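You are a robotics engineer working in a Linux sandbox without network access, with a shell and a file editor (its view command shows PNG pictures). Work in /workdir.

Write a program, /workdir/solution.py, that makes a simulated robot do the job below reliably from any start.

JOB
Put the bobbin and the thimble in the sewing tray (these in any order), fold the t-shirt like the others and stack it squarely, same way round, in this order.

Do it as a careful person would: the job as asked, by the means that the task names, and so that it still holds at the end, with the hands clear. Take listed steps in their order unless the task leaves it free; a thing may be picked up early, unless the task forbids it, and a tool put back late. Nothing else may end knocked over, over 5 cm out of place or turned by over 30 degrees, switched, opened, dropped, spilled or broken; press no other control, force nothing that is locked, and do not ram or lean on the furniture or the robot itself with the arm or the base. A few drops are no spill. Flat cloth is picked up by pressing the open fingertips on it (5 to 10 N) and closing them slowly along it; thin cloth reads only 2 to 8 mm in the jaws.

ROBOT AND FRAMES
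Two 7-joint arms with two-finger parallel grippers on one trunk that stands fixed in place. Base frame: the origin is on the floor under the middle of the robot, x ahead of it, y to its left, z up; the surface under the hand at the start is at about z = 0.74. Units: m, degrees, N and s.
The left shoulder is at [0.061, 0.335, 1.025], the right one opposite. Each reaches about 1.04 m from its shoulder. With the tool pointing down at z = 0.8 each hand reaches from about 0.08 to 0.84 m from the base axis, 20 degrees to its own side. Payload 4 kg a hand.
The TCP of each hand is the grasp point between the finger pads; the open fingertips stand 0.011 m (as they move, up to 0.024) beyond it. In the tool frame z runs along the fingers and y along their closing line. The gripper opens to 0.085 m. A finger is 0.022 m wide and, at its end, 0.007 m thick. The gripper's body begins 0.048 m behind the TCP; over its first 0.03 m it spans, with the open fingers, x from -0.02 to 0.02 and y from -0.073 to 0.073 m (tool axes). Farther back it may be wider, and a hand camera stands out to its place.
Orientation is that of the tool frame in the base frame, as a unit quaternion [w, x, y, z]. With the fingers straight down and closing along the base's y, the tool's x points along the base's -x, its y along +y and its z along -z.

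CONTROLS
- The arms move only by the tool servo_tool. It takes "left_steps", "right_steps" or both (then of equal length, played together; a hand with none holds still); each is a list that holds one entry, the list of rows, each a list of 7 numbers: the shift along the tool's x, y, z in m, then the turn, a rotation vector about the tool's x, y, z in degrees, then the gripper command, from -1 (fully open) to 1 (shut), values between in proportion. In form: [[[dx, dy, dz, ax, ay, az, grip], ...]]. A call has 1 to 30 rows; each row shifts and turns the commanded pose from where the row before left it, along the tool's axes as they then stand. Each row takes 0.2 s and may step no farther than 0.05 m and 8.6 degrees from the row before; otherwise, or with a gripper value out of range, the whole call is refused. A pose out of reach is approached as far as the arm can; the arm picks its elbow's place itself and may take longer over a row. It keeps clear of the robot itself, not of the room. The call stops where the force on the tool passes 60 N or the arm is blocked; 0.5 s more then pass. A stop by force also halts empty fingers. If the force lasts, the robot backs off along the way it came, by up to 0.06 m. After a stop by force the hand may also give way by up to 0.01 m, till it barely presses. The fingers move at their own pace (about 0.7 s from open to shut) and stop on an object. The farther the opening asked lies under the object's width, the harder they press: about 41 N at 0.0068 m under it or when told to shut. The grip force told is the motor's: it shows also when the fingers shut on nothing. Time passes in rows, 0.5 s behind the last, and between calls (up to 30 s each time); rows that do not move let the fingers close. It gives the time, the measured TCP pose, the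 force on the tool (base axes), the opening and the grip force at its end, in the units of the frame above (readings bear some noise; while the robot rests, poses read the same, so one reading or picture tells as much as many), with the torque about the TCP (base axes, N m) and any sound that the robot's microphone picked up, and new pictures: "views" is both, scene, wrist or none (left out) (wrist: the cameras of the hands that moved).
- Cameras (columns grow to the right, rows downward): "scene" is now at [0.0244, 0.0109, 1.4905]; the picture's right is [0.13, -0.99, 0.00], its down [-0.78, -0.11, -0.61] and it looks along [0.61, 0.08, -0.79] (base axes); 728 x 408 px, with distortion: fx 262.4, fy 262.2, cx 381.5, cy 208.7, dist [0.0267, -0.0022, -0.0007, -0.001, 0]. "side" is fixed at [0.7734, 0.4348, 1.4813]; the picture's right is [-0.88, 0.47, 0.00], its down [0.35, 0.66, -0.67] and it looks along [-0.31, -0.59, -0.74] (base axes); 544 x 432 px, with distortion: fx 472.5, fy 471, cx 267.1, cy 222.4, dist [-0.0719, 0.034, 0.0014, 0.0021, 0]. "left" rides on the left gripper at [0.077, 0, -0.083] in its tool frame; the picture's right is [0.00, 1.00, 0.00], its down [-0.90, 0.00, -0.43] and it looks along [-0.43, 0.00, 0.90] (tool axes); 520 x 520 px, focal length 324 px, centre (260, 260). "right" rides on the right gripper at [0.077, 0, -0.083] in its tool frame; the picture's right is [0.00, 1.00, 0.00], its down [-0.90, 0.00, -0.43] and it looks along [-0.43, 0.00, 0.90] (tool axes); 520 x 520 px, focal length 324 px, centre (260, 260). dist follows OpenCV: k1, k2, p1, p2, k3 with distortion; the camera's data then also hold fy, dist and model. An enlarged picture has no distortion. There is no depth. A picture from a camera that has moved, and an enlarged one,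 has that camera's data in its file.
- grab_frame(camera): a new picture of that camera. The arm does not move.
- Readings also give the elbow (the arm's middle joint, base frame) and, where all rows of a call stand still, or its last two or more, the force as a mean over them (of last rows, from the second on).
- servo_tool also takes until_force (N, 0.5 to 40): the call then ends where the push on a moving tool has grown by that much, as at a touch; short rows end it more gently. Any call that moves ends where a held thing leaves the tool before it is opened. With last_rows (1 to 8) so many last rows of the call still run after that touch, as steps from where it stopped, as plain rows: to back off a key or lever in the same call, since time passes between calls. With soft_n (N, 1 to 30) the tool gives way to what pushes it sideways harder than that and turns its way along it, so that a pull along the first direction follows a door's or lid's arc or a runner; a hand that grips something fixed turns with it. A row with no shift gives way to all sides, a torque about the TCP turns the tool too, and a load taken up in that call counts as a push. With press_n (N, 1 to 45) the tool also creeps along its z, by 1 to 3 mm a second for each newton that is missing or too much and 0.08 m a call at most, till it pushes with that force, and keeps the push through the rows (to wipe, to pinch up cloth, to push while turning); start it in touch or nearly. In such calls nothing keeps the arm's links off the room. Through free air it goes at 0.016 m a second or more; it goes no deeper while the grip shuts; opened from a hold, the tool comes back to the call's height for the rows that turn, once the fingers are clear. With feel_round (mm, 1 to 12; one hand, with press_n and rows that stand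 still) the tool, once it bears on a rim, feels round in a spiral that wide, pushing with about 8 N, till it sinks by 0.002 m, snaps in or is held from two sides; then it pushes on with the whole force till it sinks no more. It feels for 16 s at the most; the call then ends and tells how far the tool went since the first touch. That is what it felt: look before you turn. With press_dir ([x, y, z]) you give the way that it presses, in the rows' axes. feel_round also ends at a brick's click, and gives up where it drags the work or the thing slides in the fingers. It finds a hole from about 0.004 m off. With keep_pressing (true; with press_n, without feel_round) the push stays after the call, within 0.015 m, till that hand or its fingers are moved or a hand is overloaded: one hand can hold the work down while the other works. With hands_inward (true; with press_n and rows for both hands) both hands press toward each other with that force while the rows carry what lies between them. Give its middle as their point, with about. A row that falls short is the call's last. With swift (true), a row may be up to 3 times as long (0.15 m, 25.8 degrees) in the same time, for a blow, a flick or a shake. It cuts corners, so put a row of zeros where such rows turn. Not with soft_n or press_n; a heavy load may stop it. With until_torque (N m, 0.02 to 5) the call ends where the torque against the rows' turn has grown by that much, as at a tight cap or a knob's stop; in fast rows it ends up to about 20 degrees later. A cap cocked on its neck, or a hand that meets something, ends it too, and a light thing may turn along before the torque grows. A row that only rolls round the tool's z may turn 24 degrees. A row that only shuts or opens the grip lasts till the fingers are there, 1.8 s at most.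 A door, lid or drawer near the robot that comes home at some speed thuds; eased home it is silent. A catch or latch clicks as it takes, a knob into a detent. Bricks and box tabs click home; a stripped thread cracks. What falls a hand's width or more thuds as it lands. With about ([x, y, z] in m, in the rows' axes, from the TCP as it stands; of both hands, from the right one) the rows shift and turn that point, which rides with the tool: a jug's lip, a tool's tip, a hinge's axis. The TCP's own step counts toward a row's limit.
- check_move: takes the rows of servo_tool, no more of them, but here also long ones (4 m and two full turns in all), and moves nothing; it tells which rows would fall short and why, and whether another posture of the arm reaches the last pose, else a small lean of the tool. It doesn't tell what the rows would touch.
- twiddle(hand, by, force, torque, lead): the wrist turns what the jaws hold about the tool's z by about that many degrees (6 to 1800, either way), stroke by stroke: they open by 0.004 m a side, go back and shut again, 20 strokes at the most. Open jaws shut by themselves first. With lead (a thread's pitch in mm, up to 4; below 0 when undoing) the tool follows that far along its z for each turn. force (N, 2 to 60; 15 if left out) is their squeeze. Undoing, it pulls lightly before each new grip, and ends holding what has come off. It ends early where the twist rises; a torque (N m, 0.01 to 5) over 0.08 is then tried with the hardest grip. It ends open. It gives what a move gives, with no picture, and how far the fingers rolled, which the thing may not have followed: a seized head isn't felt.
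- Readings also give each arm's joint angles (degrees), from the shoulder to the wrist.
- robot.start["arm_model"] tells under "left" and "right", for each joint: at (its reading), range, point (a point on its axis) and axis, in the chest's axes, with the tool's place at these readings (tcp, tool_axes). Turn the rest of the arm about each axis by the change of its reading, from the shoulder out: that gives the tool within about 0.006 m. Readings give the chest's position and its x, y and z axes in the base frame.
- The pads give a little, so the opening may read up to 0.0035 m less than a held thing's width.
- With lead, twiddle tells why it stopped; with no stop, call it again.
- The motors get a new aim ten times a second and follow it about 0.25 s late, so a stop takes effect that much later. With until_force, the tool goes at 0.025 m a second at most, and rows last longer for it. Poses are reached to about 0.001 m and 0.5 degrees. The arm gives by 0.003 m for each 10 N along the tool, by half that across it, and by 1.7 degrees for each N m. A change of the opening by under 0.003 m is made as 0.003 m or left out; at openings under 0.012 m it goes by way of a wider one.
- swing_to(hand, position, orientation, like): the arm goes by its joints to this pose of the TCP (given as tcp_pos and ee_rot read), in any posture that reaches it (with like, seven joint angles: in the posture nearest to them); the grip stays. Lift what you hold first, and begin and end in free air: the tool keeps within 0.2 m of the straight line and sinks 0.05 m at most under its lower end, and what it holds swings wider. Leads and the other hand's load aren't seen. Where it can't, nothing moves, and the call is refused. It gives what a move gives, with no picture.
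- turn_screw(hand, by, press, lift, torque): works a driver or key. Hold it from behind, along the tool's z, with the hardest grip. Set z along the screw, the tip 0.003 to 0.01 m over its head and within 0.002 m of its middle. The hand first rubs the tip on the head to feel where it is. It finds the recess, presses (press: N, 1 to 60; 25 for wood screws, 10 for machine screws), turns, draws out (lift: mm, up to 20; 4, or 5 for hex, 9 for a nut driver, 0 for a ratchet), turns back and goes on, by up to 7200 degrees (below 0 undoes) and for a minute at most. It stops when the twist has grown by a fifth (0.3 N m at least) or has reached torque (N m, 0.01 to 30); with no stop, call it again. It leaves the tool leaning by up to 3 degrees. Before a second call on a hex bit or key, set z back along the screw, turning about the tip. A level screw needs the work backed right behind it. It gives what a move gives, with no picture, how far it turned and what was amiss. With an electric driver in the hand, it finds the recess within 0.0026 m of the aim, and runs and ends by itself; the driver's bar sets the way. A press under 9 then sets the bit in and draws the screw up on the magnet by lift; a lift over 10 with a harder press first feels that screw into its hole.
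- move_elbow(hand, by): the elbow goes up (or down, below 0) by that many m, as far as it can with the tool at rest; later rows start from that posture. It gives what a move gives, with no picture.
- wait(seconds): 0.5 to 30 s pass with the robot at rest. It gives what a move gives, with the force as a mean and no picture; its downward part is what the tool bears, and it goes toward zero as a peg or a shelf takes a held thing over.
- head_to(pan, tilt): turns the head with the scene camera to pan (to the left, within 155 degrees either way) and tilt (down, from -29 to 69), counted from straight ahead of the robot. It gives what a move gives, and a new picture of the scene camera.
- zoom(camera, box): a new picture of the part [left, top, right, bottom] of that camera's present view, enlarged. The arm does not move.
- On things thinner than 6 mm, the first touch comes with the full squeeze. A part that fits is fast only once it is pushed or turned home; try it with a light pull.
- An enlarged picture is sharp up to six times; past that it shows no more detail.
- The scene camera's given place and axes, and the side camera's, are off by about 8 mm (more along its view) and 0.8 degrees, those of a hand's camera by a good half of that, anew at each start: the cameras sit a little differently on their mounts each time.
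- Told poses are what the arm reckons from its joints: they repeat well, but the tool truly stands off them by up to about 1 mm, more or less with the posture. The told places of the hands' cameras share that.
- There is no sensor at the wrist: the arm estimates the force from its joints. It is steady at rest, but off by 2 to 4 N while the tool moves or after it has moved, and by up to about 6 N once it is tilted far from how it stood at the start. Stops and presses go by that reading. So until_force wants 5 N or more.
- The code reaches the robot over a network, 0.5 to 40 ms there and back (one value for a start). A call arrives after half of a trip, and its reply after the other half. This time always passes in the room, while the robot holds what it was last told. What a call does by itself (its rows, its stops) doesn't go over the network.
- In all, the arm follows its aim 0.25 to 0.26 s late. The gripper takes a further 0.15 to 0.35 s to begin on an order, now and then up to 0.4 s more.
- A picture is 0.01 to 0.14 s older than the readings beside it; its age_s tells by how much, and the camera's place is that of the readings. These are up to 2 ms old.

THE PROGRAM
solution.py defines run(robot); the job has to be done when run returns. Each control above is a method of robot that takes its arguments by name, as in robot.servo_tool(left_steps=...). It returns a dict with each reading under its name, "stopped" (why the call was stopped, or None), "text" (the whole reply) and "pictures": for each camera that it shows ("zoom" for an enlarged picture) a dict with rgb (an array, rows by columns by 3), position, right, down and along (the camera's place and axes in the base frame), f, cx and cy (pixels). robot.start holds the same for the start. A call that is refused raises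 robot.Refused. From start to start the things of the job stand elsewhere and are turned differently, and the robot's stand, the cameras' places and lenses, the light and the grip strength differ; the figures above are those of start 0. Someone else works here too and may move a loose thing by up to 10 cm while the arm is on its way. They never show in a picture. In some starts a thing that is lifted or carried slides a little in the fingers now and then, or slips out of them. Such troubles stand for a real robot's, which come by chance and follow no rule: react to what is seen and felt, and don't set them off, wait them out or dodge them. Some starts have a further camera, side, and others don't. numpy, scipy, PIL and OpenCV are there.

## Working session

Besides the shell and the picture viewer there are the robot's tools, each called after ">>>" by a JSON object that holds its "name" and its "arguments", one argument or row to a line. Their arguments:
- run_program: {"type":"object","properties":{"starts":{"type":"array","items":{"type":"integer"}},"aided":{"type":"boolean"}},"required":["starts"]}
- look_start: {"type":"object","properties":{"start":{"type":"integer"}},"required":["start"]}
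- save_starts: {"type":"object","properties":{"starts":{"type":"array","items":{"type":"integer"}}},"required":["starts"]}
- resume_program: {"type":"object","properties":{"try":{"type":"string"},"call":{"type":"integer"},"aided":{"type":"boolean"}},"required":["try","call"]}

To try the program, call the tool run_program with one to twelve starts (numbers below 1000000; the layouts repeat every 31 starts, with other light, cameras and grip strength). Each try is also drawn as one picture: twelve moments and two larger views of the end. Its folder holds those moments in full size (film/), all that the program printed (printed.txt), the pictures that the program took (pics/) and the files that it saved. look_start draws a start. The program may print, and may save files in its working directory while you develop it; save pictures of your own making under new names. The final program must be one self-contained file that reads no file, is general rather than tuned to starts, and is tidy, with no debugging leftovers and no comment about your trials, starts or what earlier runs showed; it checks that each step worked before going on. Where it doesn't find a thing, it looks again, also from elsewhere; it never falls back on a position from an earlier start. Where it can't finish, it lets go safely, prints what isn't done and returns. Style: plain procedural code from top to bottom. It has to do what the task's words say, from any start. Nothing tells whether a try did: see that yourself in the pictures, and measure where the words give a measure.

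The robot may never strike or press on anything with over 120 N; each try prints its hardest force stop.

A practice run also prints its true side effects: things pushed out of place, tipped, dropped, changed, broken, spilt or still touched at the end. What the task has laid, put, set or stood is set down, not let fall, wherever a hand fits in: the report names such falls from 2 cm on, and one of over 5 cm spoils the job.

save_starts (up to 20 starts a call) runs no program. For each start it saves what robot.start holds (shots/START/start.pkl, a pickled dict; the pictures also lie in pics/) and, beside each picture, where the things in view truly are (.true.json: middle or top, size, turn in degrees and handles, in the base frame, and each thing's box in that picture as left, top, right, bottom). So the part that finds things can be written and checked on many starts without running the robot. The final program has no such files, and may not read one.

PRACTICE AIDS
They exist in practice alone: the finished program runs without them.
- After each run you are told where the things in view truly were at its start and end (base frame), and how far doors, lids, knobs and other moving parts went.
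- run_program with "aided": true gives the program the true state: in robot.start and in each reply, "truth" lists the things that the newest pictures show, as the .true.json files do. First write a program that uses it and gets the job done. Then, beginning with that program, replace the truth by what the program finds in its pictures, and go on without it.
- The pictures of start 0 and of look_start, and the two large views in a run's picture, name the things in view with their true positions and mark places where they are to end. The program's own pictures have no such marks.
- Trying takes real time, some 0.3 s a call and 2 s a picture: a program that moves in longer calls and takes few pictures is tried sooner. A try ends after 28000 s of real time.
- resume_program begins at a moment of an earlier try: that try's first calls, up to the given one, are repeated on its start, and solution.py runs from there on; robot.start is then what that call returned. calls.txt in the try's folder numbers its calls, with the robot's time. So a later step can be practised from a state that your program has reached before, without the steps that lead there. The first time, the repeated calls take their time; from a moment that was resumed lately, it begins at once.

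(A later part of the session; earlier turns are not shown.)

```bash
cd /workdir && ls && cat dev/var.py && wc -l src/*.py && cat src/e_zfold.py
```

```text
__pycache__
build.sh
bx.sh
dev
dry.sh
dry2.sh
final.py
pics
runs
shots
solution.py
src
src_029
src_034
src_035
src_036
src_041
src_043
src_048
src_old
start0
tmp
VAR={}
def variant(v,known):
    return [{'under':0.009,'aside':0.01},{'under':0.014,'aside':0.005}][v%2]
  474 src/a_base.py
  175 src/b_sight.py
  235 src/c_scene.py
  134 src/d_parts.py
  326 src/e_shirt.py
  316 src/e_zfold.py
   43 src/f_run.py
 1703 total


# ---------------------------------------------------------------- folding

SCOOP_LEAN = 55.0            # how far the hand leans to slide a finger under the folded shirt


def pat(robot, pats, height):
    """Presses the cloth down to that height with the open fingertips. Each pat is a place, the direction of the line
    through both fingers and their opening."""
    routes = []
    for hand in sorted(HANDS, key=lambda h: norm(pats[0][0] - shoulder(h))):
        keys = [key(place, height + up, direction + 90, give) for place, direction, _ in pats
                for up, give in ((0.045, FIRM), (0, PINCH), (0.045, FIRM))]
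        routes.append(plan({hand: [(0, [raised(keys[0], 0.05)] + keys + [raised(keys[-1], 0.05)])]}))
        if routes[-1][0] < 10:
            break
    route = min(routes, key=lambda route: route[0])
    trace("pat", route[0], route[3])  #D
    if route[0] >= UNSAFE:
        return
    (hand, way), = set_out(robot, route).items()
    for i, (_, _, width) in enumerate(pats):
        above, down, up = way[3 * i + 1:3 * i + 4]
        down[2] += tip_beyond_tcp(width) - TIP + 0.011 * np.sin(np.radians(norm(down[4:])))
        state["grip"][hand] = grip_for(width)
        glide(robot, {hand: [above, raised(down, 0.015)]}, 0.02)
        glide(robot, {hand: [raised(down, -0.004)]}, 0.005, until_force=T("patn", 9))
        glide(robot, {hand: [up]})
    glide(robot, {hand: way[-1:]})


def fold_side(robot, lie, outline):
    """Folds the far side of the shirt, with its sleeve, onto the back."""
    corners, bites, starts = corners_of(outline), {}, {}
    # Where each corner can be taken: the direction of an edge, how far along it, the direction out of it, the hand's
    # twist during the fold, and a cost.
    edges = {"left": ((-126, 0.013, -35, T("ftw", 0), 0), (147, 0.013, 57, -T("ftw", 0), 8)),
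             "right": ((90, 0.013, 0, 0, 0), (90, 0.033, 0, 0, 6), (180, 0.013, -90, 0, 15))}
    for hand, point in zip(HANDS, (SLEEVE_TIP, HEM_CORNER)):
        flat = placed(point, *lie)
        tip = min(corners, key=lambda c: norm(c[1] - flat) - 0.0002 * c[0])[1]
        if norm(tip - flat) > 0.06:
            return False
        bites[hand] = [bite_at(outline, tip + inset * heading(lie[1] + along - 90), lie[1] + outward - 90, T("w1", 0.028))
                       for along, inset, outward, _, _ in edges[hand]]
        starts[hand] = [bite[0] + flat - tip for bite in bites[hand]]
    for lean in (45, 25):
        options = {hand: [] for hand in HANDS}
        for hand, away in zip(HANDS, (1, -1)):
            for bite, start, (*_, twist, cost) in zip(bites[hand], starts[hand], edges[hand]):
                keys = taking_keys(bite, hand == "left", away * heading(lie[1]), 0.004)
                yaw = keys[0][3]
                options[hand].append((cost + crowding(bite), keys + [key(start, 0.016, yaw, STEADY)] + folding_keys(hand, start, lie, 1, yaw, twist, lean)))
        route = plan(options)
        trace_route("side", route, bites)  #D
        if route[0] < UNSAFE:
            break
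    spots = take_cloth(robot, route, bites)
    if spots is None:
        return False
    done = carry(robot, stretch_of(spots, 4, 9), 0.02)
    let_go(robot, HANDS, stretch_of(spots, 9) if done else None)
    return done


def widths_of(outline, lie, rows):
    """Where the cloth ends on either side, at these distances up from the hem."""
    local = unplaced(outline, *lie)
    bands = [local[abs(local[:, 1] - row) < 0.005, 0] for row in rows]
    return np.array([(band.min(), band.max()) if len(band) else (0.0, 0.0) for band in bands])


def squared_up(outline, lie):
    """The lie that runs up the middle of a folded piece from its lower end, and the piece's length and width."""
    ups = unplaced(outline, *lie)[:, 1]
    rows = np.arange(ups.min() + 0.03, ups.max() - 0.035, 0.005)
    widths = widths_of(outline, lie, rows)
    slope, offset = np.polyfit(rows, widths.mean(1), 1)
    lie = placed((offset, 0), *lie), lie[1] - np.degrees(slope)
    local = unplaced(outline, *lie)
    ends = local[abs(abs(local[:, 0]) - 0.04) < 0.018, 1]
    low, high = np.median(ends[ends < rows.mean()]), np.percentile(ends[ends > rows.mean()], 75)
    return (placed((0, low), *lie), lie[1]), high - low, np.diff(widths).mean()


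def fold_sides(robot, lie, outline):
    """Folds the shirt to a strip. Gives its lie and outline."""
    rim = along_edges(SHIRT)
    rim = rim[abs(rim[:, 0]) < 0.055]
    for _ in range(3):
        fold_side(robot, lie, outline)
        outline, views = see_shirt(robot, placed(SHIRT_MIDDLE, *lie), lie[1], 0.4, 0.006)
        widths = widths_of(outline, lie, np.arange(0.02, 0.3, 0.045))
        trace_top("side1", views, outline, placed(rim, *lie), (lie, widths.T))  #D
        if widths.max() < 0.12:
            return lie, outline
    raise GiveUp("the shirt's side would not fold")


def plan_slide(lie, goal, length):
    """A way that presses open fingertips on the folded shirt and slides it to the goal; a strip takes both hands."""
    low, turned = 0.008 + tip_beyond_tcp(0.08) - TIP, wrap(goal[1] - lie[1])
    start, end = placed((0, length / 2), *lie), placed((0, length / 2), *goal)

    def options(along):
        stops = [(start + (end - start) * share + along * heading(lie[1] + turned * share), turned * share) for share in np.linspace(0, 1, 4)]
        steps = [(*stops[0], 0.13, LOOSE)] + [(*stop, 0.0, (20, 22, 2.5)) for stop in stops] + [(*stops[-1], 0.12, LOOSE)]
        return [(abs(more) / 20, [key(place, low + up, lie[1] + more + angle, give) for place, angle, up, give in steps]) for more in (0, 45, -45, 90)]

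    if length > 0.25:
        return plan({"left": options(0.085), "right": options(-0.085)})
    return min((plan({hand: options(0.0)}) for hand in HANDS), key=lambda route: route[0])


def slide(robot, route):
    spots = set_out(robot, route)
    hold_still(robot, {hand: 0.08 for hand in spots})
    glide(robot, {hand: [raised(way[1], 0.035)] for hand, way in spots.items()})
    for hand, way in spots.items():
        glide(robot, {hand: [raised(way[1], -0.012)]}, 0.005, until_force=6)
        rise = 0.011 * np.sin(np.radians(norm(way[1:5, 4:])))
        way[1:5, 2] = here(hand)[2] + rise - rise[0]
    glide(robot, stretch_of(spots, 2, 5), 0.012, press_n=6)
    trace("slid", [here(hand) - way[4] for hand, way in spots.items()])  #D
    glide(robot, {hand: [raised(here(hand), 0.04), way[5]] for hand, way in spots.items()})


def scooping_lack(folds, angle):
    """By how much the right arm lacks room to come in low at each of these places, heading that way."""
    ends = np.array([spot(fold, 0.03, angle - 270, SCOOP_LEAN * heading(angle)) for fold in folds])
    first, joints = easy_pose("right", ends[len(ends) // 2])
    figures = margins("right", joints, between(np.broadcast_to(first, ends.shape), ends, 5))[0][:, -1]
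    return np.maximum(1.5 - figures, 0).sum(1)


def better_lies(lie, length):
    """Lies to which the strip or the folded shirt can be slid and where the hands have room to go on, the best first."""
    start = placed((0, length / 2), *lie)
    grid = grid_round(start, 0.27, 0.015).reshape(-1, 2)
    grid = grid[free_room(grid) > 0.08]
    rim, fits = along_edges(np.array([(1, 1), (-1, 1), (-1, -1), (1, -1)]) * [0.078, length / 2], 0.025), []
    first = min(free_room(placed(rim, start, lie[1])).min() - 0.004, 0.005)
    for angle in state["table"][0] + np.arange(30, 145, 8.0):
        turned = wrap(angle - lie[1])
        room = np.min([free_room(placed(rim, (start + (grid - start) * share)[:, None], lie[1] + turned * share)).min(1) - need
                       for share, need in ((0.25, first), (0.5, first), (0.75, first), (1, 0.01))], 0)
        centres = grid[room >= 0]
        if not len(centres):
            continue
        ends = centres - length / 2 * heading(angle)
        cost = 2 * scooping_lack(ends + (length - 0.17) * heading(angle), angle)
        if length > 0.25:
            cost = np.minimum(cost, 3)
            for hand, side in zip(HANDS, (-1, 1)):
                corner = placed((side * 0.06, 0), ends, angle)
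                cost += 60 * np.maximum(norm(corner - shoulder(hand)) - 0.7, 0) + 400 * np.maximum(0.025 - free_room(corner - 0.01 * heading(angle)), 0)
        cost += norm(centres - start) / 0.1 + abs(turned) / 40
        fits.append((cost.min(), ends[cost.argmin()], angle))
    return [fit[1:] for fit in sorted(fits, key=lambda fit: fit[0])[:4]]


def see_folded(robot, lie, length):
    """Looks at the strip or the folded shirt. Gives its lie, from its lower end to its collar, its length and outline."""
    outline, views = see_shirt(robot, placed((0, length / 2), *lie), lie[1], 0.4 if length > 0.25 else 0.33, 0.006 if length > 0.25 else 0.013)
    lie, length, width = squared_up(outline, lie)
    trace_top("strip" if length > 0.25 else "bundle", views, outline, [lie[0]], lie, length, width)  #D
    return lie, length, outline


def make_room(robot, planner, lie, length, outline, fair):
    """Plans the next step, and first slides the shirt to a better place if the step's cost here is more than fair.
    Gives the plan and the shirt's lie."""
    work = planner(lie, length, outline)
    if work[0][0] > fair:
        trace_route("first", work[0])  #D
        best = work[0][0] - 3, None, None
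        for goal in better_lies(lie, length):
            cost = planner(goal, length, placed(unplaced(outline, *lie), *goal))[0][0]
            route = plan_slide(lie, goal, length) if cost < best[0] else None
            trace("goal", cost, goal, route and route[0])  #D
            if route and route[0] < UNSAFE and cost + route[0] / 10 < best[0]:
                best = cost + route[0] / 10, goal, route
            if best[0] < fair:
                break
        _, goal, route = best
        if route:
            trace_route("slide", route)  #D
            slide(robot, route)
            lie, length, outline = see_folded(robot, goal, length)
            work = planner(lie, length, outline)
    return work, lie


def plan_hem(lie, length, outline):
    """A way that takes the hem with both hands and lays it below the collar. Also gives the bites."""
    up = heading(lie[1])
    options, bites = {}, {}
    for hand, side in zip(HANDS, (-1, 1)):
        edge = abs(widths_of(outline, lie, [0.02])[0, (side + 1) // 2])
        bites[hand] = [bite_at(outline, placed((side * across, along), *lie), lie[1] + 180 + side * turned, T("w2", 0.03))
                       for across, along, turned in ((edge - T("hin", 0.021), 0, 0), (edge - 0.012, 0.004, 40))]
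        options[hand] = []
        for cost, bite in zip(T("hemcost", (0, 5)), bites[hand]):
            keys = taking_keys(bite, hand == "left", side * heading(lie[1] - 90), 0.008)
            across, along = unplaced(bite[0], *lie)
            start, end = bite[0], placed((across, length - T("short", 0.02) - along), *lie)
            yaw, lean = keys[0][3], -35 * up
            keys += [key(start + (end - start) * share, height, yaw, STEADY, part * lean)
                     for share, height, part in ((0.2, 0.068, 0), (0.5, 0.11, 0.3), (0.82, 0.08, 0.8), (1, 0.026, 1))]
            options[hand].append((cost + crowding(bite), keys + leaving_keys(keys[-1], 0.02 * up)))
    return plan(options), bites


def fold_hem(robot, lie, outline):
    """Folds the strip's lower half up over its upper half. Gives the lie, length and outline of the folded shirt."""
    lie, length, _ = squared_up(outline, lie)
    for _ in range(3):
        (route, bites), lie = make_room(robot, plan_hem, lie, length, outline, T("fair", 12))
        trace_route("hem", route, bites)  #D
        spots = take_cloth(robot, route, bites)
        if spots is not None:
            done = carry(robot, stretch_of(spots, 4, 8), 0.025)
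            let_go(robot, HANDS, stretch_of(spots, 8) if done else None)
            lie, length = (placed((0, length - 0.17), *lie), lie[1]), 0.17
        lie, length, outline = see_folded(robot, lie, length)
        if length < 0.21:
            return lie, length, outline
    raise GiveUp("the shirt's hem would not fold")


# ---------------------------------------------------------------- stacking

def plan_stacking(lie, length, outline):
    """A way that slides one finger under the fold, lifts the shirt by it and lays it, turned over, on the pile."""
    centre, angle, size = state["pile"]
    lie, centre = (placed((T("aside", 0.01), 0), *lie), lie[1]), placed((-T("aside", 0.01), 0), centre, angle)
    up, forward = heading(lie[1]), heading(angle)
    yaw, turned = lie[1] + 90, wrap(angle - lie[1] - 178)
    under, tilt = T("under", 0.01), SCOOP_LEAN
    held = under + 0.011
    hang = length - held + 0.015
    ahead, above = 0.025 * np.cos(np.radians(tilt)), 0.027 * np.sin(np.radians(tilt)) - 0.001
    keys = [key(lie[0] + (along + ahead) * up, height + above, yaw, give, part * tilt * up)
            for along, height, give, part in ((-0.012, 0.08, FIRM, 0.8), (-0.012, 0.006, (1, 2, 2), 1), (under, 0, (1, 2, 2), 1))]
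    over = lie[0] + (length - 0.03) * up
    land, end, low = size[0] / 2 + T("land", 0.025), held - length / 2 + T("end", 0.015), T("low3", 0.02)
    keys += [key(lie[0] + (held + 0.025) * up, 0.085, yaw, LOOSE, tilt / 2 * up), key(over, hang + 0.015, yaw, LOOSE)]
    keys += [key(over + (centre + land * forward - over) * share, hang + 0.075, yaw + turned * share, FREE) for share in (0.2, 0.6)]
    lay = [(land, hang + 0.03, 0), (land - 0.005, hang - 0.005, 0.1)]
    lay += [(land + (end - land) * np.sin(a), low + (hang - 0.005 - low) * np.cos(a) ** 1.2, a / 1.57) for a in np.radians([30, 60, 90])]
    routes = []
    for lean in T("lean3", (45, 28, 10)):
        laying = [key(centre + along * forward, PILE_HEIGHT + height, yaw + turned, (3, 5, 20), part * lean * forward) for along, height, part in lay]
        routes.append(plan({"right": [((45 - lean) / 10, keys + laying + leaving_keys(laying[-1], -(under + 0.01) * forward))]}))
        if routes[-1][0] < 8:
            break
    return min(routes, key=lambda route: route[0]), None


def scoop(robot, hand, way):
    """Feels for the table, slides the lower finger under the fold and shuts the hand. Tells whether it holds the shirt."""
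    state["grip"][hand] = grip_for(0.04)
    glide(robot, {hand: way[1:2]}, 0.02)
    glide(robot, {hand: [raised(here(hand), -0.014)]}, 0.002, until_force=5)
    way[2, 2] = here(hand)[2] + 0.001
    glide(robot, {hand: way[2:3]}, 0.01)
    hold_still(robot, {hand: 0})
    trace("scooped", opening(hand), way[2])  #D
    return opening(hand) > 0.003


def stack(robot, lie, length, outline):
    """Takes the folded shirt by its fold and lays it on the pile, front up."""
    for _ in range(3):
        (route, _), lie = make_room(robot, plan_stacking, lie, length, outline, 12)
        trace_route("stack", route)  #D
        (hand, way), = set_out(robot, route).items()
        if scoop(robot, hand, way):
            break
        let_go(robot, [hand], {hand: [way[1], way[0]]}, 0.04)
        lie, length, outline = see_folded(robot, lie, length)
    else:
        raise GiveUp("the folded shirt could not be picked up")
    if not carry(robot, {hand: way[3:8]}, 0.03):
        raise GiveUp("the folded shirt was lost on its way to the pile")
    hold_still(robot, {hand: 0}, 3)
    carry(robot, {hand: way[8:12]}, 0.02)
    let_go(robot, [hand], {hand: way[12:]}, 0.03)


def follow_pile(robot):
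    """Looks whether the pile's top shirt still lies where it did, and notes its new place if not."""
    before = centre, angle, size = state["pile"]
    see_again(robot, "pile")
    moved, turned = state["pile"][0] - centre, wrap(state["pile"][1] - angle, 90)
    trace("pile moved", moved, turned)  #D
    state["pile"] = (centre + moved, angle + turned, size) if norm(moved) > 0.008 or abs(turned) > 5 else before
    mark_obstacles()


def check_stack(robot):
    """Sees that the shirt lies squarely on the pile, front up."""
    centre, angle, size = state["pile"]
    views = [view for side in (-1, 1) for view in look(robot, centre, 0.34, None, 10 * side * heading(angle + 90))]
    top = find_pile(views, centre, 0.2, PILE_HEIGHT + 0.02) if views else None
    trace("check", top and (unplaced(top[0], centre, angle), wrap(top[1] - angle), top[2], size))  #D
    if not top or norm(top[0] - centre) > 0.025 or abs(wrap(top[1] - angle, 90)) > 15 or abs(top[2] - size).max() > 0.035:
        raise GiveUp("the shirt does not lie squarely on the pile")


def smooth(robot):
    """Pats the shirt on the pile flat, from its middle to its fold."""
    centre, angle, _ = state["pile"]
    pats = T("pats", ((0.0, 0.0, 0.08), (0.0, -0.035, 0.03), (0.022, -0.035, 0.075), (-0.022, -0.035, 0.075), (0.022, -0.062, 0.075), (-0.022, -0.062, 0.075)))
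    pat(robot, [(placed((across, along), centre, angle), angle + 90, width) for across, along, width in pats], PILE_HEIGHT + 0.002)
```

```bash
cd /workdir && cat src/e_shirt.py src/f_run.py
```

```text
# ---------------------------------------------------------------- seeing the shirt

# The flat shirt's outline in shirt coordinates: across from its middle line, and up from its hem.
HALF_SHIRT = np.array([(0.117, 0), (0.121, 0.1), (0.128, 0.188), (0.165, 0.18), (0.206, 0.238), (0.12, 0.295), (0.046, 0.326), (0.018, 0.315)])
SHIRT = np.vstack([HALF_SHIRT, HALF_SHIRT[::-1] * [-1, 1]])
HEM_CORNER, SLEEVE_TIP = HALF_SHIRT[0], HALF_SHIRT[4]
SHIRT_MIDDLE = np.array([0, 0.16])

# A "lie" tells how the shirt lies: where the middle of its hem is, and the direction of its collar.


def placed(points, origin, angle):
    """Shirt coordinates on the table."""
    points = np.asarray(points, float)
    return origin + points[..., :1] * heading(angle - 90) + points[..., 1:2] * heading(angle)


def unplaced(points, origin, angle):
    return (points - origin) @ np.array([heading(angle - 90), heading(angle)]).T


def along_edges(polygon, gap=0.003):
    ends = np.roll(polygon, -1, 0)
    return np.vstack([between(a, b, max(int(norm(b - a) / gap), 1)) for a, b in zip(polygon, ends)])


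def shirt_outline(views, near, level, on_pile=False):
    """The outline of the largest piece of cloth near that place, anticlockwise in steps of 1 mm, or None."""
    grid = grid_round(near, 0.33, 0.001)
    cloth = agreed(views, "cloth", at_height(grid, level)) > 0.5 if views else np.zeros(grid.shape[:2], bool)
    cloth &= on_table(grid, 0.05) > 0
    if not on_pile:
        hidden = True
        for view in views:
            gaps = [box_gap(behind(view, grid, level, height), state["pile"]) for height in (0.005, PILE_HEIGHT)]
            hidden &= (np.minimum(*gaps) < 0.006) | np.isnan(sample(view, "cloth", at_height(grid, level)))
        cloth &= ~hidden
    cloth = cv2.morphologyEx(cloth.astype(np.uint8), cv2.MORPH_OPEN, np.ones((4, 4) if on_pile else (5, 5)))
    outlines = [o for o in cv2.findContours(cloth, cv2.RETR_EXTERNAL, cv2.CHAIN_APPROX_NONE)[0] if cv2.contourArea(o) > 5000]
    if not outlines:
        return None
    columns, rows = max(outlines, key=cv2.contourArea)[:, 0].T
    points = ndimage.gaussian_filter1d(grid[rows, columns], 1.2, axis=0, mode="wrap")
    if cv2.contourArea(points.astype(np.float32), oriented=True) < 0:
        points = points[::-1]
    run = np.r_[0, np.cumsum(norm(np.diff(points, axis=0)))]
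    return np.stack([np.interp(np.arange(0, run[-1], 0.001), run, values) for values in points.T], -1)


def find_heap(views):
    """Where the unfolded shirt lies, or else where to look for it."""
    outline = shirt_outline(views, state["middle"], 0.003)
    return state["middle"] if outline is None else outline.mean(0)


def see_shirt(robot, near, angle, distance, level, on_pile=False):
    """Looks at the shirt from both sides of that direction, and from elsewhere if need be. Gives outline and views."""
    for wider in (0.0, 0.1, 0.2):
        views = []
        for side in (-1, 1):
            way = side * heading(angle + 450 * wider)
            views += look(robot, near + (0.03 + wider) * way, distance, angle, -12 * way)
        outline = shirt_outline(views, near, level, on_pile)
        if outline is not None:
            return outline, views
    raise GiveUp("the shirt is not to be seen")


def fit_shape(shape, outline, lie=None):
    """Lays the shape's points on the outline, from the given lie or else from all round. Gives the lie and how far
    each point is from the outline."""
    tree, fits = cKDTree(outline), []
    starts = [lie] if lie else [(outline.mean(0) - placed(shape.mean(0), 0, a), a) for a in np.arange(0.0, 360.0, 30.0)]
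    for origin, angle in starts:
        for _ in range(40):
            points = placed(shape, origin, angle)
            misses, nearest = tree.query(points)
            weights = 1 / (1 + (misses / (2 * np.median(misses) + 0.001)) ** 2)
            a, b = np.average(points, 0, weights), np.average(outline[nearest], 0, weights)
            p, q = points - a, outline[nearest] - b
            change = np.degrees(np.arctan2(weights @ (p[:, 0] * q[:, 1] - p[:, 1] * q[:, 0]), weights @ (p * q).sum(1)))
            origin, angle = placed(origin - a, b, change + 90), angle + change
        fits.append((misses.mean() + cKDTree(points).query(outline[::3])[0].mean(), (origin, wrap(angle)), misses))
    return min(fits, key=lambda fit: fit[0])[1:]


def corners_of(outline, span=18):
    """The outline's outward corners, sharpest first: how far it turns there, its tip and its two edges' directions."""
    back, ahead = np.roll(outline, span, 0) - outline, np.roll(outline, -span, 0) - outline
    turns = wrap(bearing(ahead) - bearing(-back))
    peaks = np.nonzero((turns == ndimage.maximum_filter1d(turns, 2 * span, mode="wrap")) & (turns > 35))[0]
    corners = []
    for i in peaks[np.argsort(-turns[peaks])]:
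        edges = [bearing(outline[(i + way * (span + 4)) % len(outline)] - outline[(i + way * 4) % len(outline)]) for way in (-1, 1)]
        corners.append((turns[i], outline[i], edges))
    return corners


# A "bite" is a place to pinch an edge: the middle between the open fingers, the direction out of the cloth, and the
# opening. The outer finger comes down just beside the cloth.

def bite_at(outline, point, outward, width, deeper=0.0):
    local = unplaced(outline, point, outward)
    near = (abs(local[:, 0]) < 0.005) & (abs(local[:, 1]) < 0.035)
    edge = local[near, 1][np.argsort(abs(local[near, 1]))[:10]].mean() if near.any() else 0.0
    return point + (edge + 0.003 - deeper - width / 2) * heading(outward), outward, width


def corner_bites(outline, corner, width, inset, deeper=0.0):
    """The bites on the two edges of a corner."""
    _, tip, edges = corner
    return [bite_at(outline, tip + inset * heading(edge), edge + way, width, deeper) for edge, way in zip(edges, (90, -90))]


def crowding(bite):
    """A cost for a bite whose outer finger comes down close to the tray or the pile."""
    place, outward, width = bite
    finger = place + (width / 2 + 0.012) * heading(outward) + np.outer([-0.012, 0.012], heading(outward + 90))
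    return 1500 * max(0.015 - min(box_gap(finger, state[name]).min() for name in ("tray", "pile")), 0)


def seen_closer(views, outline, corner):
    """The outline and the corner as the camera nearest to that corner shows them."""
    view = min(views, key=lambda view: norm(view["position"][:2] - corner[1]))
    own = shirt_outline([view], outline.mean(0), 0.003)
    same = [other for other in corners_of(own) if norm(other[1] - corner[1]) < 0.012] if own is not None else []
    return (own, same[0]) if same else (outline, corner)


# ---------------------------------------------------------------- holding cloth

HOLDING = 0.00135            # the least opening of fingers that have cloth between them


def pinch(robot, hand, where, bite, force=7):
    """Presses the open fingers on the cloth and shuts them; after a miss, again a little farther in."""
    _, outward, width = bite
    for attempt in range(3):
        if attempt:
            width, where = width + 0.005, where - np.r_[T("redeep", 0.005) * heading(outward), 0, 0, 0, 0]
            hold_still(robot, {hand: width})
            glide(robot, {hand: [raised(here(hand), 0.015), raised(where, 0.015), where]}, 0.02)
        hold_still(robot, {hand: width}, 2, press_n=force + 2 * attempt)
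        shot(robot, hand)  #D
        hold_still(robot, {hand: 0}, press_n=force + 2 * attempt)
        shot(robot, hand)  #D
        glide(robot, {hand: [raised(here(hand), 0.006)]})
        trace("pinch", hand, here(hand), opening(hand), state["now"][hand + "_grip_force"])  #D
        if opening(hand) >= HOLDING:
            return True
    return False


def taking_keys(bite, first, away, height):
    """The four keys by which one of two hands comes to its bite: the first hand pinches at key 1, the second at
    key 3, and each keeps off in the direction away meanwhile."""
    place, outward, _ = bite
    yaw, aside = outward + 90, place + 0.05 * away
    if first:
        return [key(place, 0.11, yaw, LOOSE), key(place, height, yaw, PINCH),
                key(place, height + 0.006, yaw, LOOSE), key(place, height + 0.006, yaw, LOOSE)]
    return [key(aside, 0.14, yaw, FREE), key(aside, 0.12, yaw, FREE), key(place, 0.06, yaw, LOOSE), key(place, height, yaw, PINCH)]


def take_cloth(robot, route, bites, burrowing=()):
    """Sets out on a route that begins with the taking keys, and pinches. A burrowing hand comes in low from beside
    its bite, under what overhangs it. Gives the route's spots, or None after a miss."""
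    spots = set_out(robot, route)
    hold_still(robot, {hand: bites[hand][route[3][hand]][2] for hand in spots})
    for hand, (first, last) in zip(spots, ((1, 2), (2, 4))):
        where = spots[hand][last - 1]
        lean = norm(where[4:])
        where[:3] += np.r_[0.007 * where[4:] / max(lean, 15), 0.011 * np.sin(np.radians(lean))]
        bite = bites[hand][route[3][hand]]
        where[4:6] -= T("tilt", 4) * (hand in burrowing) * heading(bite[1])
        beside = np.r_[0.014 * (hand in burrowing) * heading(bite[1]), 0, 0, 0, 0]
        coming = np.array([raised(beside, 0.03), raised(beside, T("bh", 0.008)), raised(0 * beside, T("bh", 0.008))])
        legs = {h: np.insert(way, -1, way[-1] + coming * (h == hand), 0) for h, way in stretch_of(spots, first, last).items()}
        if glide(robot, legs) or here(hand)[2] > where[2] + 0.02 or not pinch(robot, hand, where, bite):
            let_go(robot, spots)
            return None
    return spots


def carry(robot, goals, step=0.03):
    """Moves hands that hold cloth; tells whether all still do at the end."""
    stopped = glide(robot, goals, step)
    trace("carry", stopped, [opening(hand) for hand in goals])  #D
    return not stopped and all(opening(hand) > HOLDING / 2 for hand in goals)


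def let_go(robot, hands, onward=None, width=0.02):
    """Opens the fingers a little and leaves by the given spots, or else straight up."""
    hold_still(robot, {hand: width for hand in hands})
    glide(robot, onward or {hand: [raised(here(hand), max(TABLE_Z + 0.1 - here(hand)[2], 0.02))] for hand in hands}, 0.025)
    hold_still(robot, {hand: 0.06 for hand in hands})


def leaving_keys(last, comb=None):
    """Back along the fingers or else low along the level vector comb, to lay the pinched edge down; then up."""
    back = drawn_back(last, 0.025) if comb is None else raised(last, T("combup", 0.01)) + np.r_[comb, np.zeros(7)]
    return [back, np.r_[back[:2], back[2] + 0.11, back[3:6], FREE]]


def folding_keys(hand, start, lie, side, yaw, twist, lean):
    """The keys that carry the sleeve (left hand) or the hem's corner (right hand) from its place in the flat shirt
    over onto the back, and leave it there. The hand twists on the way, as the edge that it holds does."""
    heights = {"left": (0.06, 0.072, 0.048, 0.028), "right": (0.03, 0.04, 0.03, 0.016)}[hand]
    mirror = T("sums", ((0.2, 0.145), (0.197, 0.137)))[side > 0][HANDS.index(hand)]
    across, up = unplaced(start, *lie)
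    end, outward = placed((side * mirror - across, up), *lie), side * heading(lie[1] - 90)
    keys = [key(start + (end - start) * share, height, yaw + twist * share, give, part * lean * outward) for height, (share, part, give) in
            zip(heights, ((0.25, 0.15, STEADY), (0.5, 0.45, STEADY), (0.8, 0.85, STEADY), (1, 1, FIRM)))]
    return keys + leaving_keys(keys[-1])


# ---------------------------------------------------------------- laying the shirt out

GRIPS = np.array([(-0.194, 0.239), (-0.106, 0.011)])      # where a sleeve and the hem below it are held
OVERSHOOT = np.array([(0.024, 0), (0.01, 0)])             # how much farther off than these the shirt comes to lie
HANG = 0.395                 # height of the hands from which the shirt just reaches the table


def free_room(points, overhang=0.0):
    """How far the points lie inside the free part of the table."""
    return np.minimum.reduce([on_table(points, overhang), on_table(points, None) - 0.04, clutter_gap(points),
                              box_gap(points, state["tray"]), box_gap(points, state["pile"])])


def choose_lies():
    """Lies that have room for the shirt within good reach, the best first. The near sleeve needs no table under it."""
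    angle = state["table"][0]
    centres = grid_round(state["middle"], 0.45, 0.007).reshape(-1, 2)
    centres = centres[(on_table(centres) > 0.09) & (free_room(centres) > 0.09)]
    rim, fits = np.maximum(along_edges(SHIRT, 0.015), [-0.125, 0]) - SHIRT_MIDDLE, []
    rim = np.vstack([rim, 0.6 * rim[::4]])
    for a in angle + np.arange(45.0, 136.0, 5.0):
        points = placed(rim, centres[:, None], a)
        room = free_room(points, np.maximum(-rim[:, 0] - 0.085, 0)).min(1)
        dragged = free_room(points[:, rim[:, 0] > 0] + 0.25 * rim[rim[:, 0] > 0, :1] * heading(a - 80)).min(1)
        start = placed(GRIPS - SHIRT_MIDDLE, centres[:, None], a) + (HANG + 0.04) * heading(a - 80)
        swept = np.minimum(on_table(start, None) - 0.04, clutter_gap(start) - 0.05).min(1)
        far = [norm(placed(point - SHIRT_MIDDLE, centres, a) - shoulder(hand)) for hand, point in zip(HANDS, (SLEEVE_TIP, HEM_CORNER))]
        hem = norm(placed((0.06, 0) - SHIRT_MIDDLE, centres, a) - shoulder("left"))
        near = norm(placed(GRIPS - SHIRT_MIDDLE, centres[:, None], a)).min(1)
        cost = 100 * np.maximum(0.012 - room, 0) + 20 * np.maximum(0.03 - room, 0) + 400 * np.maximum(-room, 0)
        cost -= 60 * np.minimum(swept, 0) + 60 * np.minimum(dragged, 0)
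        cost += sum((np.maximum(reach - 0.68, 0) / 0.12) ** 2 for reach in far + [hem])
        cost += 60 * np.maximum(0.035 - free_room(placed(HEM_CORNER + (0.015, 0.01) - SHIRT_MIDDLE, centres, a)), 0)
        cost += (np.maximum(T("near", 0.32) - near, 0) / 0.05) ** 2 + ((a - angle - 90) / 30) ** 2
        best = cost.argmin()
        fits.append((cost[best], centres[best] - 0.16 * heading(a), a, room[best], dragged[best], swept[best]))
    fits.sort(key=lambda fit: fit[0])
    trace("lies", fits[0])  #D
    return [fit[1:3] for fit in fits[:5]]


def plan_laying(bites, lie):
    """A way that takes the shirt by a sleeve and the hem below it, lets it hang out, lays it down toward the robot
    and folds the side that it holds onto the back."""
    places = np.array([bites[hand][0][0] for hand in HANDS])
    line, middle = bearing(places[0] - places[1]), places.mean(0)
    ends = placed(GRIPS - OVERSHOOT, *lie)
    halfway = heading(line + wrap(bearing(ends[0] - ends[1]) - line) / 2)
    far = heading(lie[1] - 80)
    lower = ends @ far - (ends @ far).min()
    drag, options = T("drag", 0.04), {}
    for i, (hand, side, outward) in enumerate(zip(HANDS, (1, -1), (33, 90))):
        keys = taking_keys(bites[hand][0], i == 0, side * heading(line), 0.004)
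        yaw, top, turned = keys[0][3], HANG - lower[i], wrap(lie[1] + outward - bites[hand][0][1])
        turned += T("tw", (57, 45))[0] * (i == 0)
        keys += [key(middle + side * 0.47 * norm(ends[0] - ends[1]) * halfway - 0.04 * far, 0.19, yaw + turned / 2, LOOSE),
                 key(middle + ends[i] - ends.mean(0), top + 0.03, yaw + turned, FREE),
                 key(ends[i] + (top + drag) * far, top + 0.02, yaw + turned, FREE),
                 key(ends[i] + (top + drag * 0.6) * far, top, yaw + turned, FREE)]
        for height in (0.2, 0.11, 0.035):
            hanging = max(height - lower[i], 0)
            keys.append(key(ends[i] + (hanging * (1 if height > 0.05 else 0.5) + drag * 0.6 * height / HANG) * far, 0.01 + hanging, yaw + turned, LOOSE if height > 0.05 else STEADY))
        options[hand] = [(0, keys + folding_keys(hand, placed(GRIPS[i], *lie), lie, -1, yaw + turned, T("tw", (57, 45))[1] * (i == 0), 45))]
    return plan(options)


def lay_out(robot, route, bites):
    spots = take_cloth(robot, route, bites, ["left"])
    if spots is None:
        return
    if carry(robot, stretch_of(spots, 4, 7), 0.04):
        note(robot.wait(seconds=3.5))
        if carry(robot, stretch_of(spots, 7, 11), 0.026) and carry(robot, stretch_of(spots, 11, 15), 0.02):
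            return let_go(robot, HANDS, stretch_of(spots, 15))
    glide(robot, stretch_of(spots, 10, 11), 0.03)
    let_go(robot, HANDS)


def spread_shirt(robot):
    """Gets the shirt to lie flat on its front with its near side folded in. Gives its lie and outline."""
    lies = choose_lies()
    near, rim = state["heap"], along_edges(SHIRT)
    rim = rim[rim[:, 0] > -0.055]
    for attempt in range(4):
        outline, views = see_shirt(robot, near, state["table"][0] + 90, 0.3, 0.003)
        corners = corners_of(outline)
        pairs = [(a, b) for a, b in itertools.permutations(corners[:5], 2)
                 if (a[1] - b[1]) @ heading(state["table"][0] + 90) > 0 and norm(a[1] - b[1]) > 0.12]
        if not pairs:
            raise GiveUp("the shirt shows no corners to take it by")
        pair = max(pairs, key=lambda pair: pair[0][0] + pair[1][0] - 300 * (pair[0][1] + pair[1][1]) @ heading(state["table"][0]))
        trace_top("heap", views, outline, [c[1] for c in pair], [c[0] for c in corners])  #D
        bites = {hand: corner_bites(*seen_closer(views, outline, corner), *sizes)[:1]
                 for hand, corner, sizes in zip(HANDS, pair, (T("lb", (0.023, 0.011, 0.001)), (0.028, 0.013, 0.0)))}
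        for lie in lies:
            route = plan_laying(bites, lie)
            trace_route("lay", route)  #D
            if route[0] < UNSAFE:
                break
        lay_out(robot, route, bites)
        outline, views = see_shirt(robot, placed(SHIRT_MIDDLE + (0.05, 0), *lie), lie[1], 0.4, 0.004)
        lie, misses = fit_shape(rim, outline, lie)
        trace_top("side-1", views, outline, placed(rim, *lie), (lie, misses.mean(), misses.max(), widths_of(outline, lie, np.arange(0.02, 0.3, 0.045)).T))  #D
        if T("stop", 0) == 2: raise GiveUp("stop")  #D
        if misses.mean() < 0.012:
            return lie, outline
        near = outline.mean(0)
    raise GiveUp("the shirt would not lie flat")


# ---------------------------------------------------------------- the job

def stand_clear(robot):
    """Sets down what a hand still holds, and takes both hands to their rests."""
    for hand in HANDS:
        if state["grip"][hand] > 0.9:
            if opening(hand) > HOLDING:
                touch_down(robot, hand, raised(here(hand), TABLE_Z + 0.01 - here(hand)[2]), 0.01, 6)
            let_go(robot, [hand], width=opening(hand) + 0.02)
    if "rest" in state:
        travel(robot, {})


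def run(robot):
    begin(robot)
    trace_begin(robot)  #D
    to_do = ["put the bobbin and the thimble in the tray", "fold the t-shirt", "stack it squarely"]
    try:
        views = survey(robot)
        state["heap"] = find_heap(views)
        if not T("noparts", 0):  #D
         put_parts_in_tray(robot, views)
        to_do.pop(0)
        lie, outline = spread_shirt(robot)
        lie, outline = fold_sides(robot, lie, outline)
        if T("stop", 0) == 3: raise GiveUp("stop")  #D
        lie, length, outline = fold_hem(robot, lie, outline)
        to_do.pop(0)
        follow_pile(robot)
        stack(robot, lie, length, outline)
        smooth(robot)
        trace_end(robot)  #D
        check_stack(robot)
    except (GiveUp, robot.Refused) as reason:
        print("Stopped, as %s. Not done: %s." % (reason, "; ".join(to_do)))
        trace("GIVEUP", reason)  #D
    except Exception: trace(traceback.format_exc()); print("EXC")  #D
    try:
        stand_clear(robot)
    except (GiveUp, robot.Refused) as reason:
        print("The hands are not back at rest, as %s." % reason)
```

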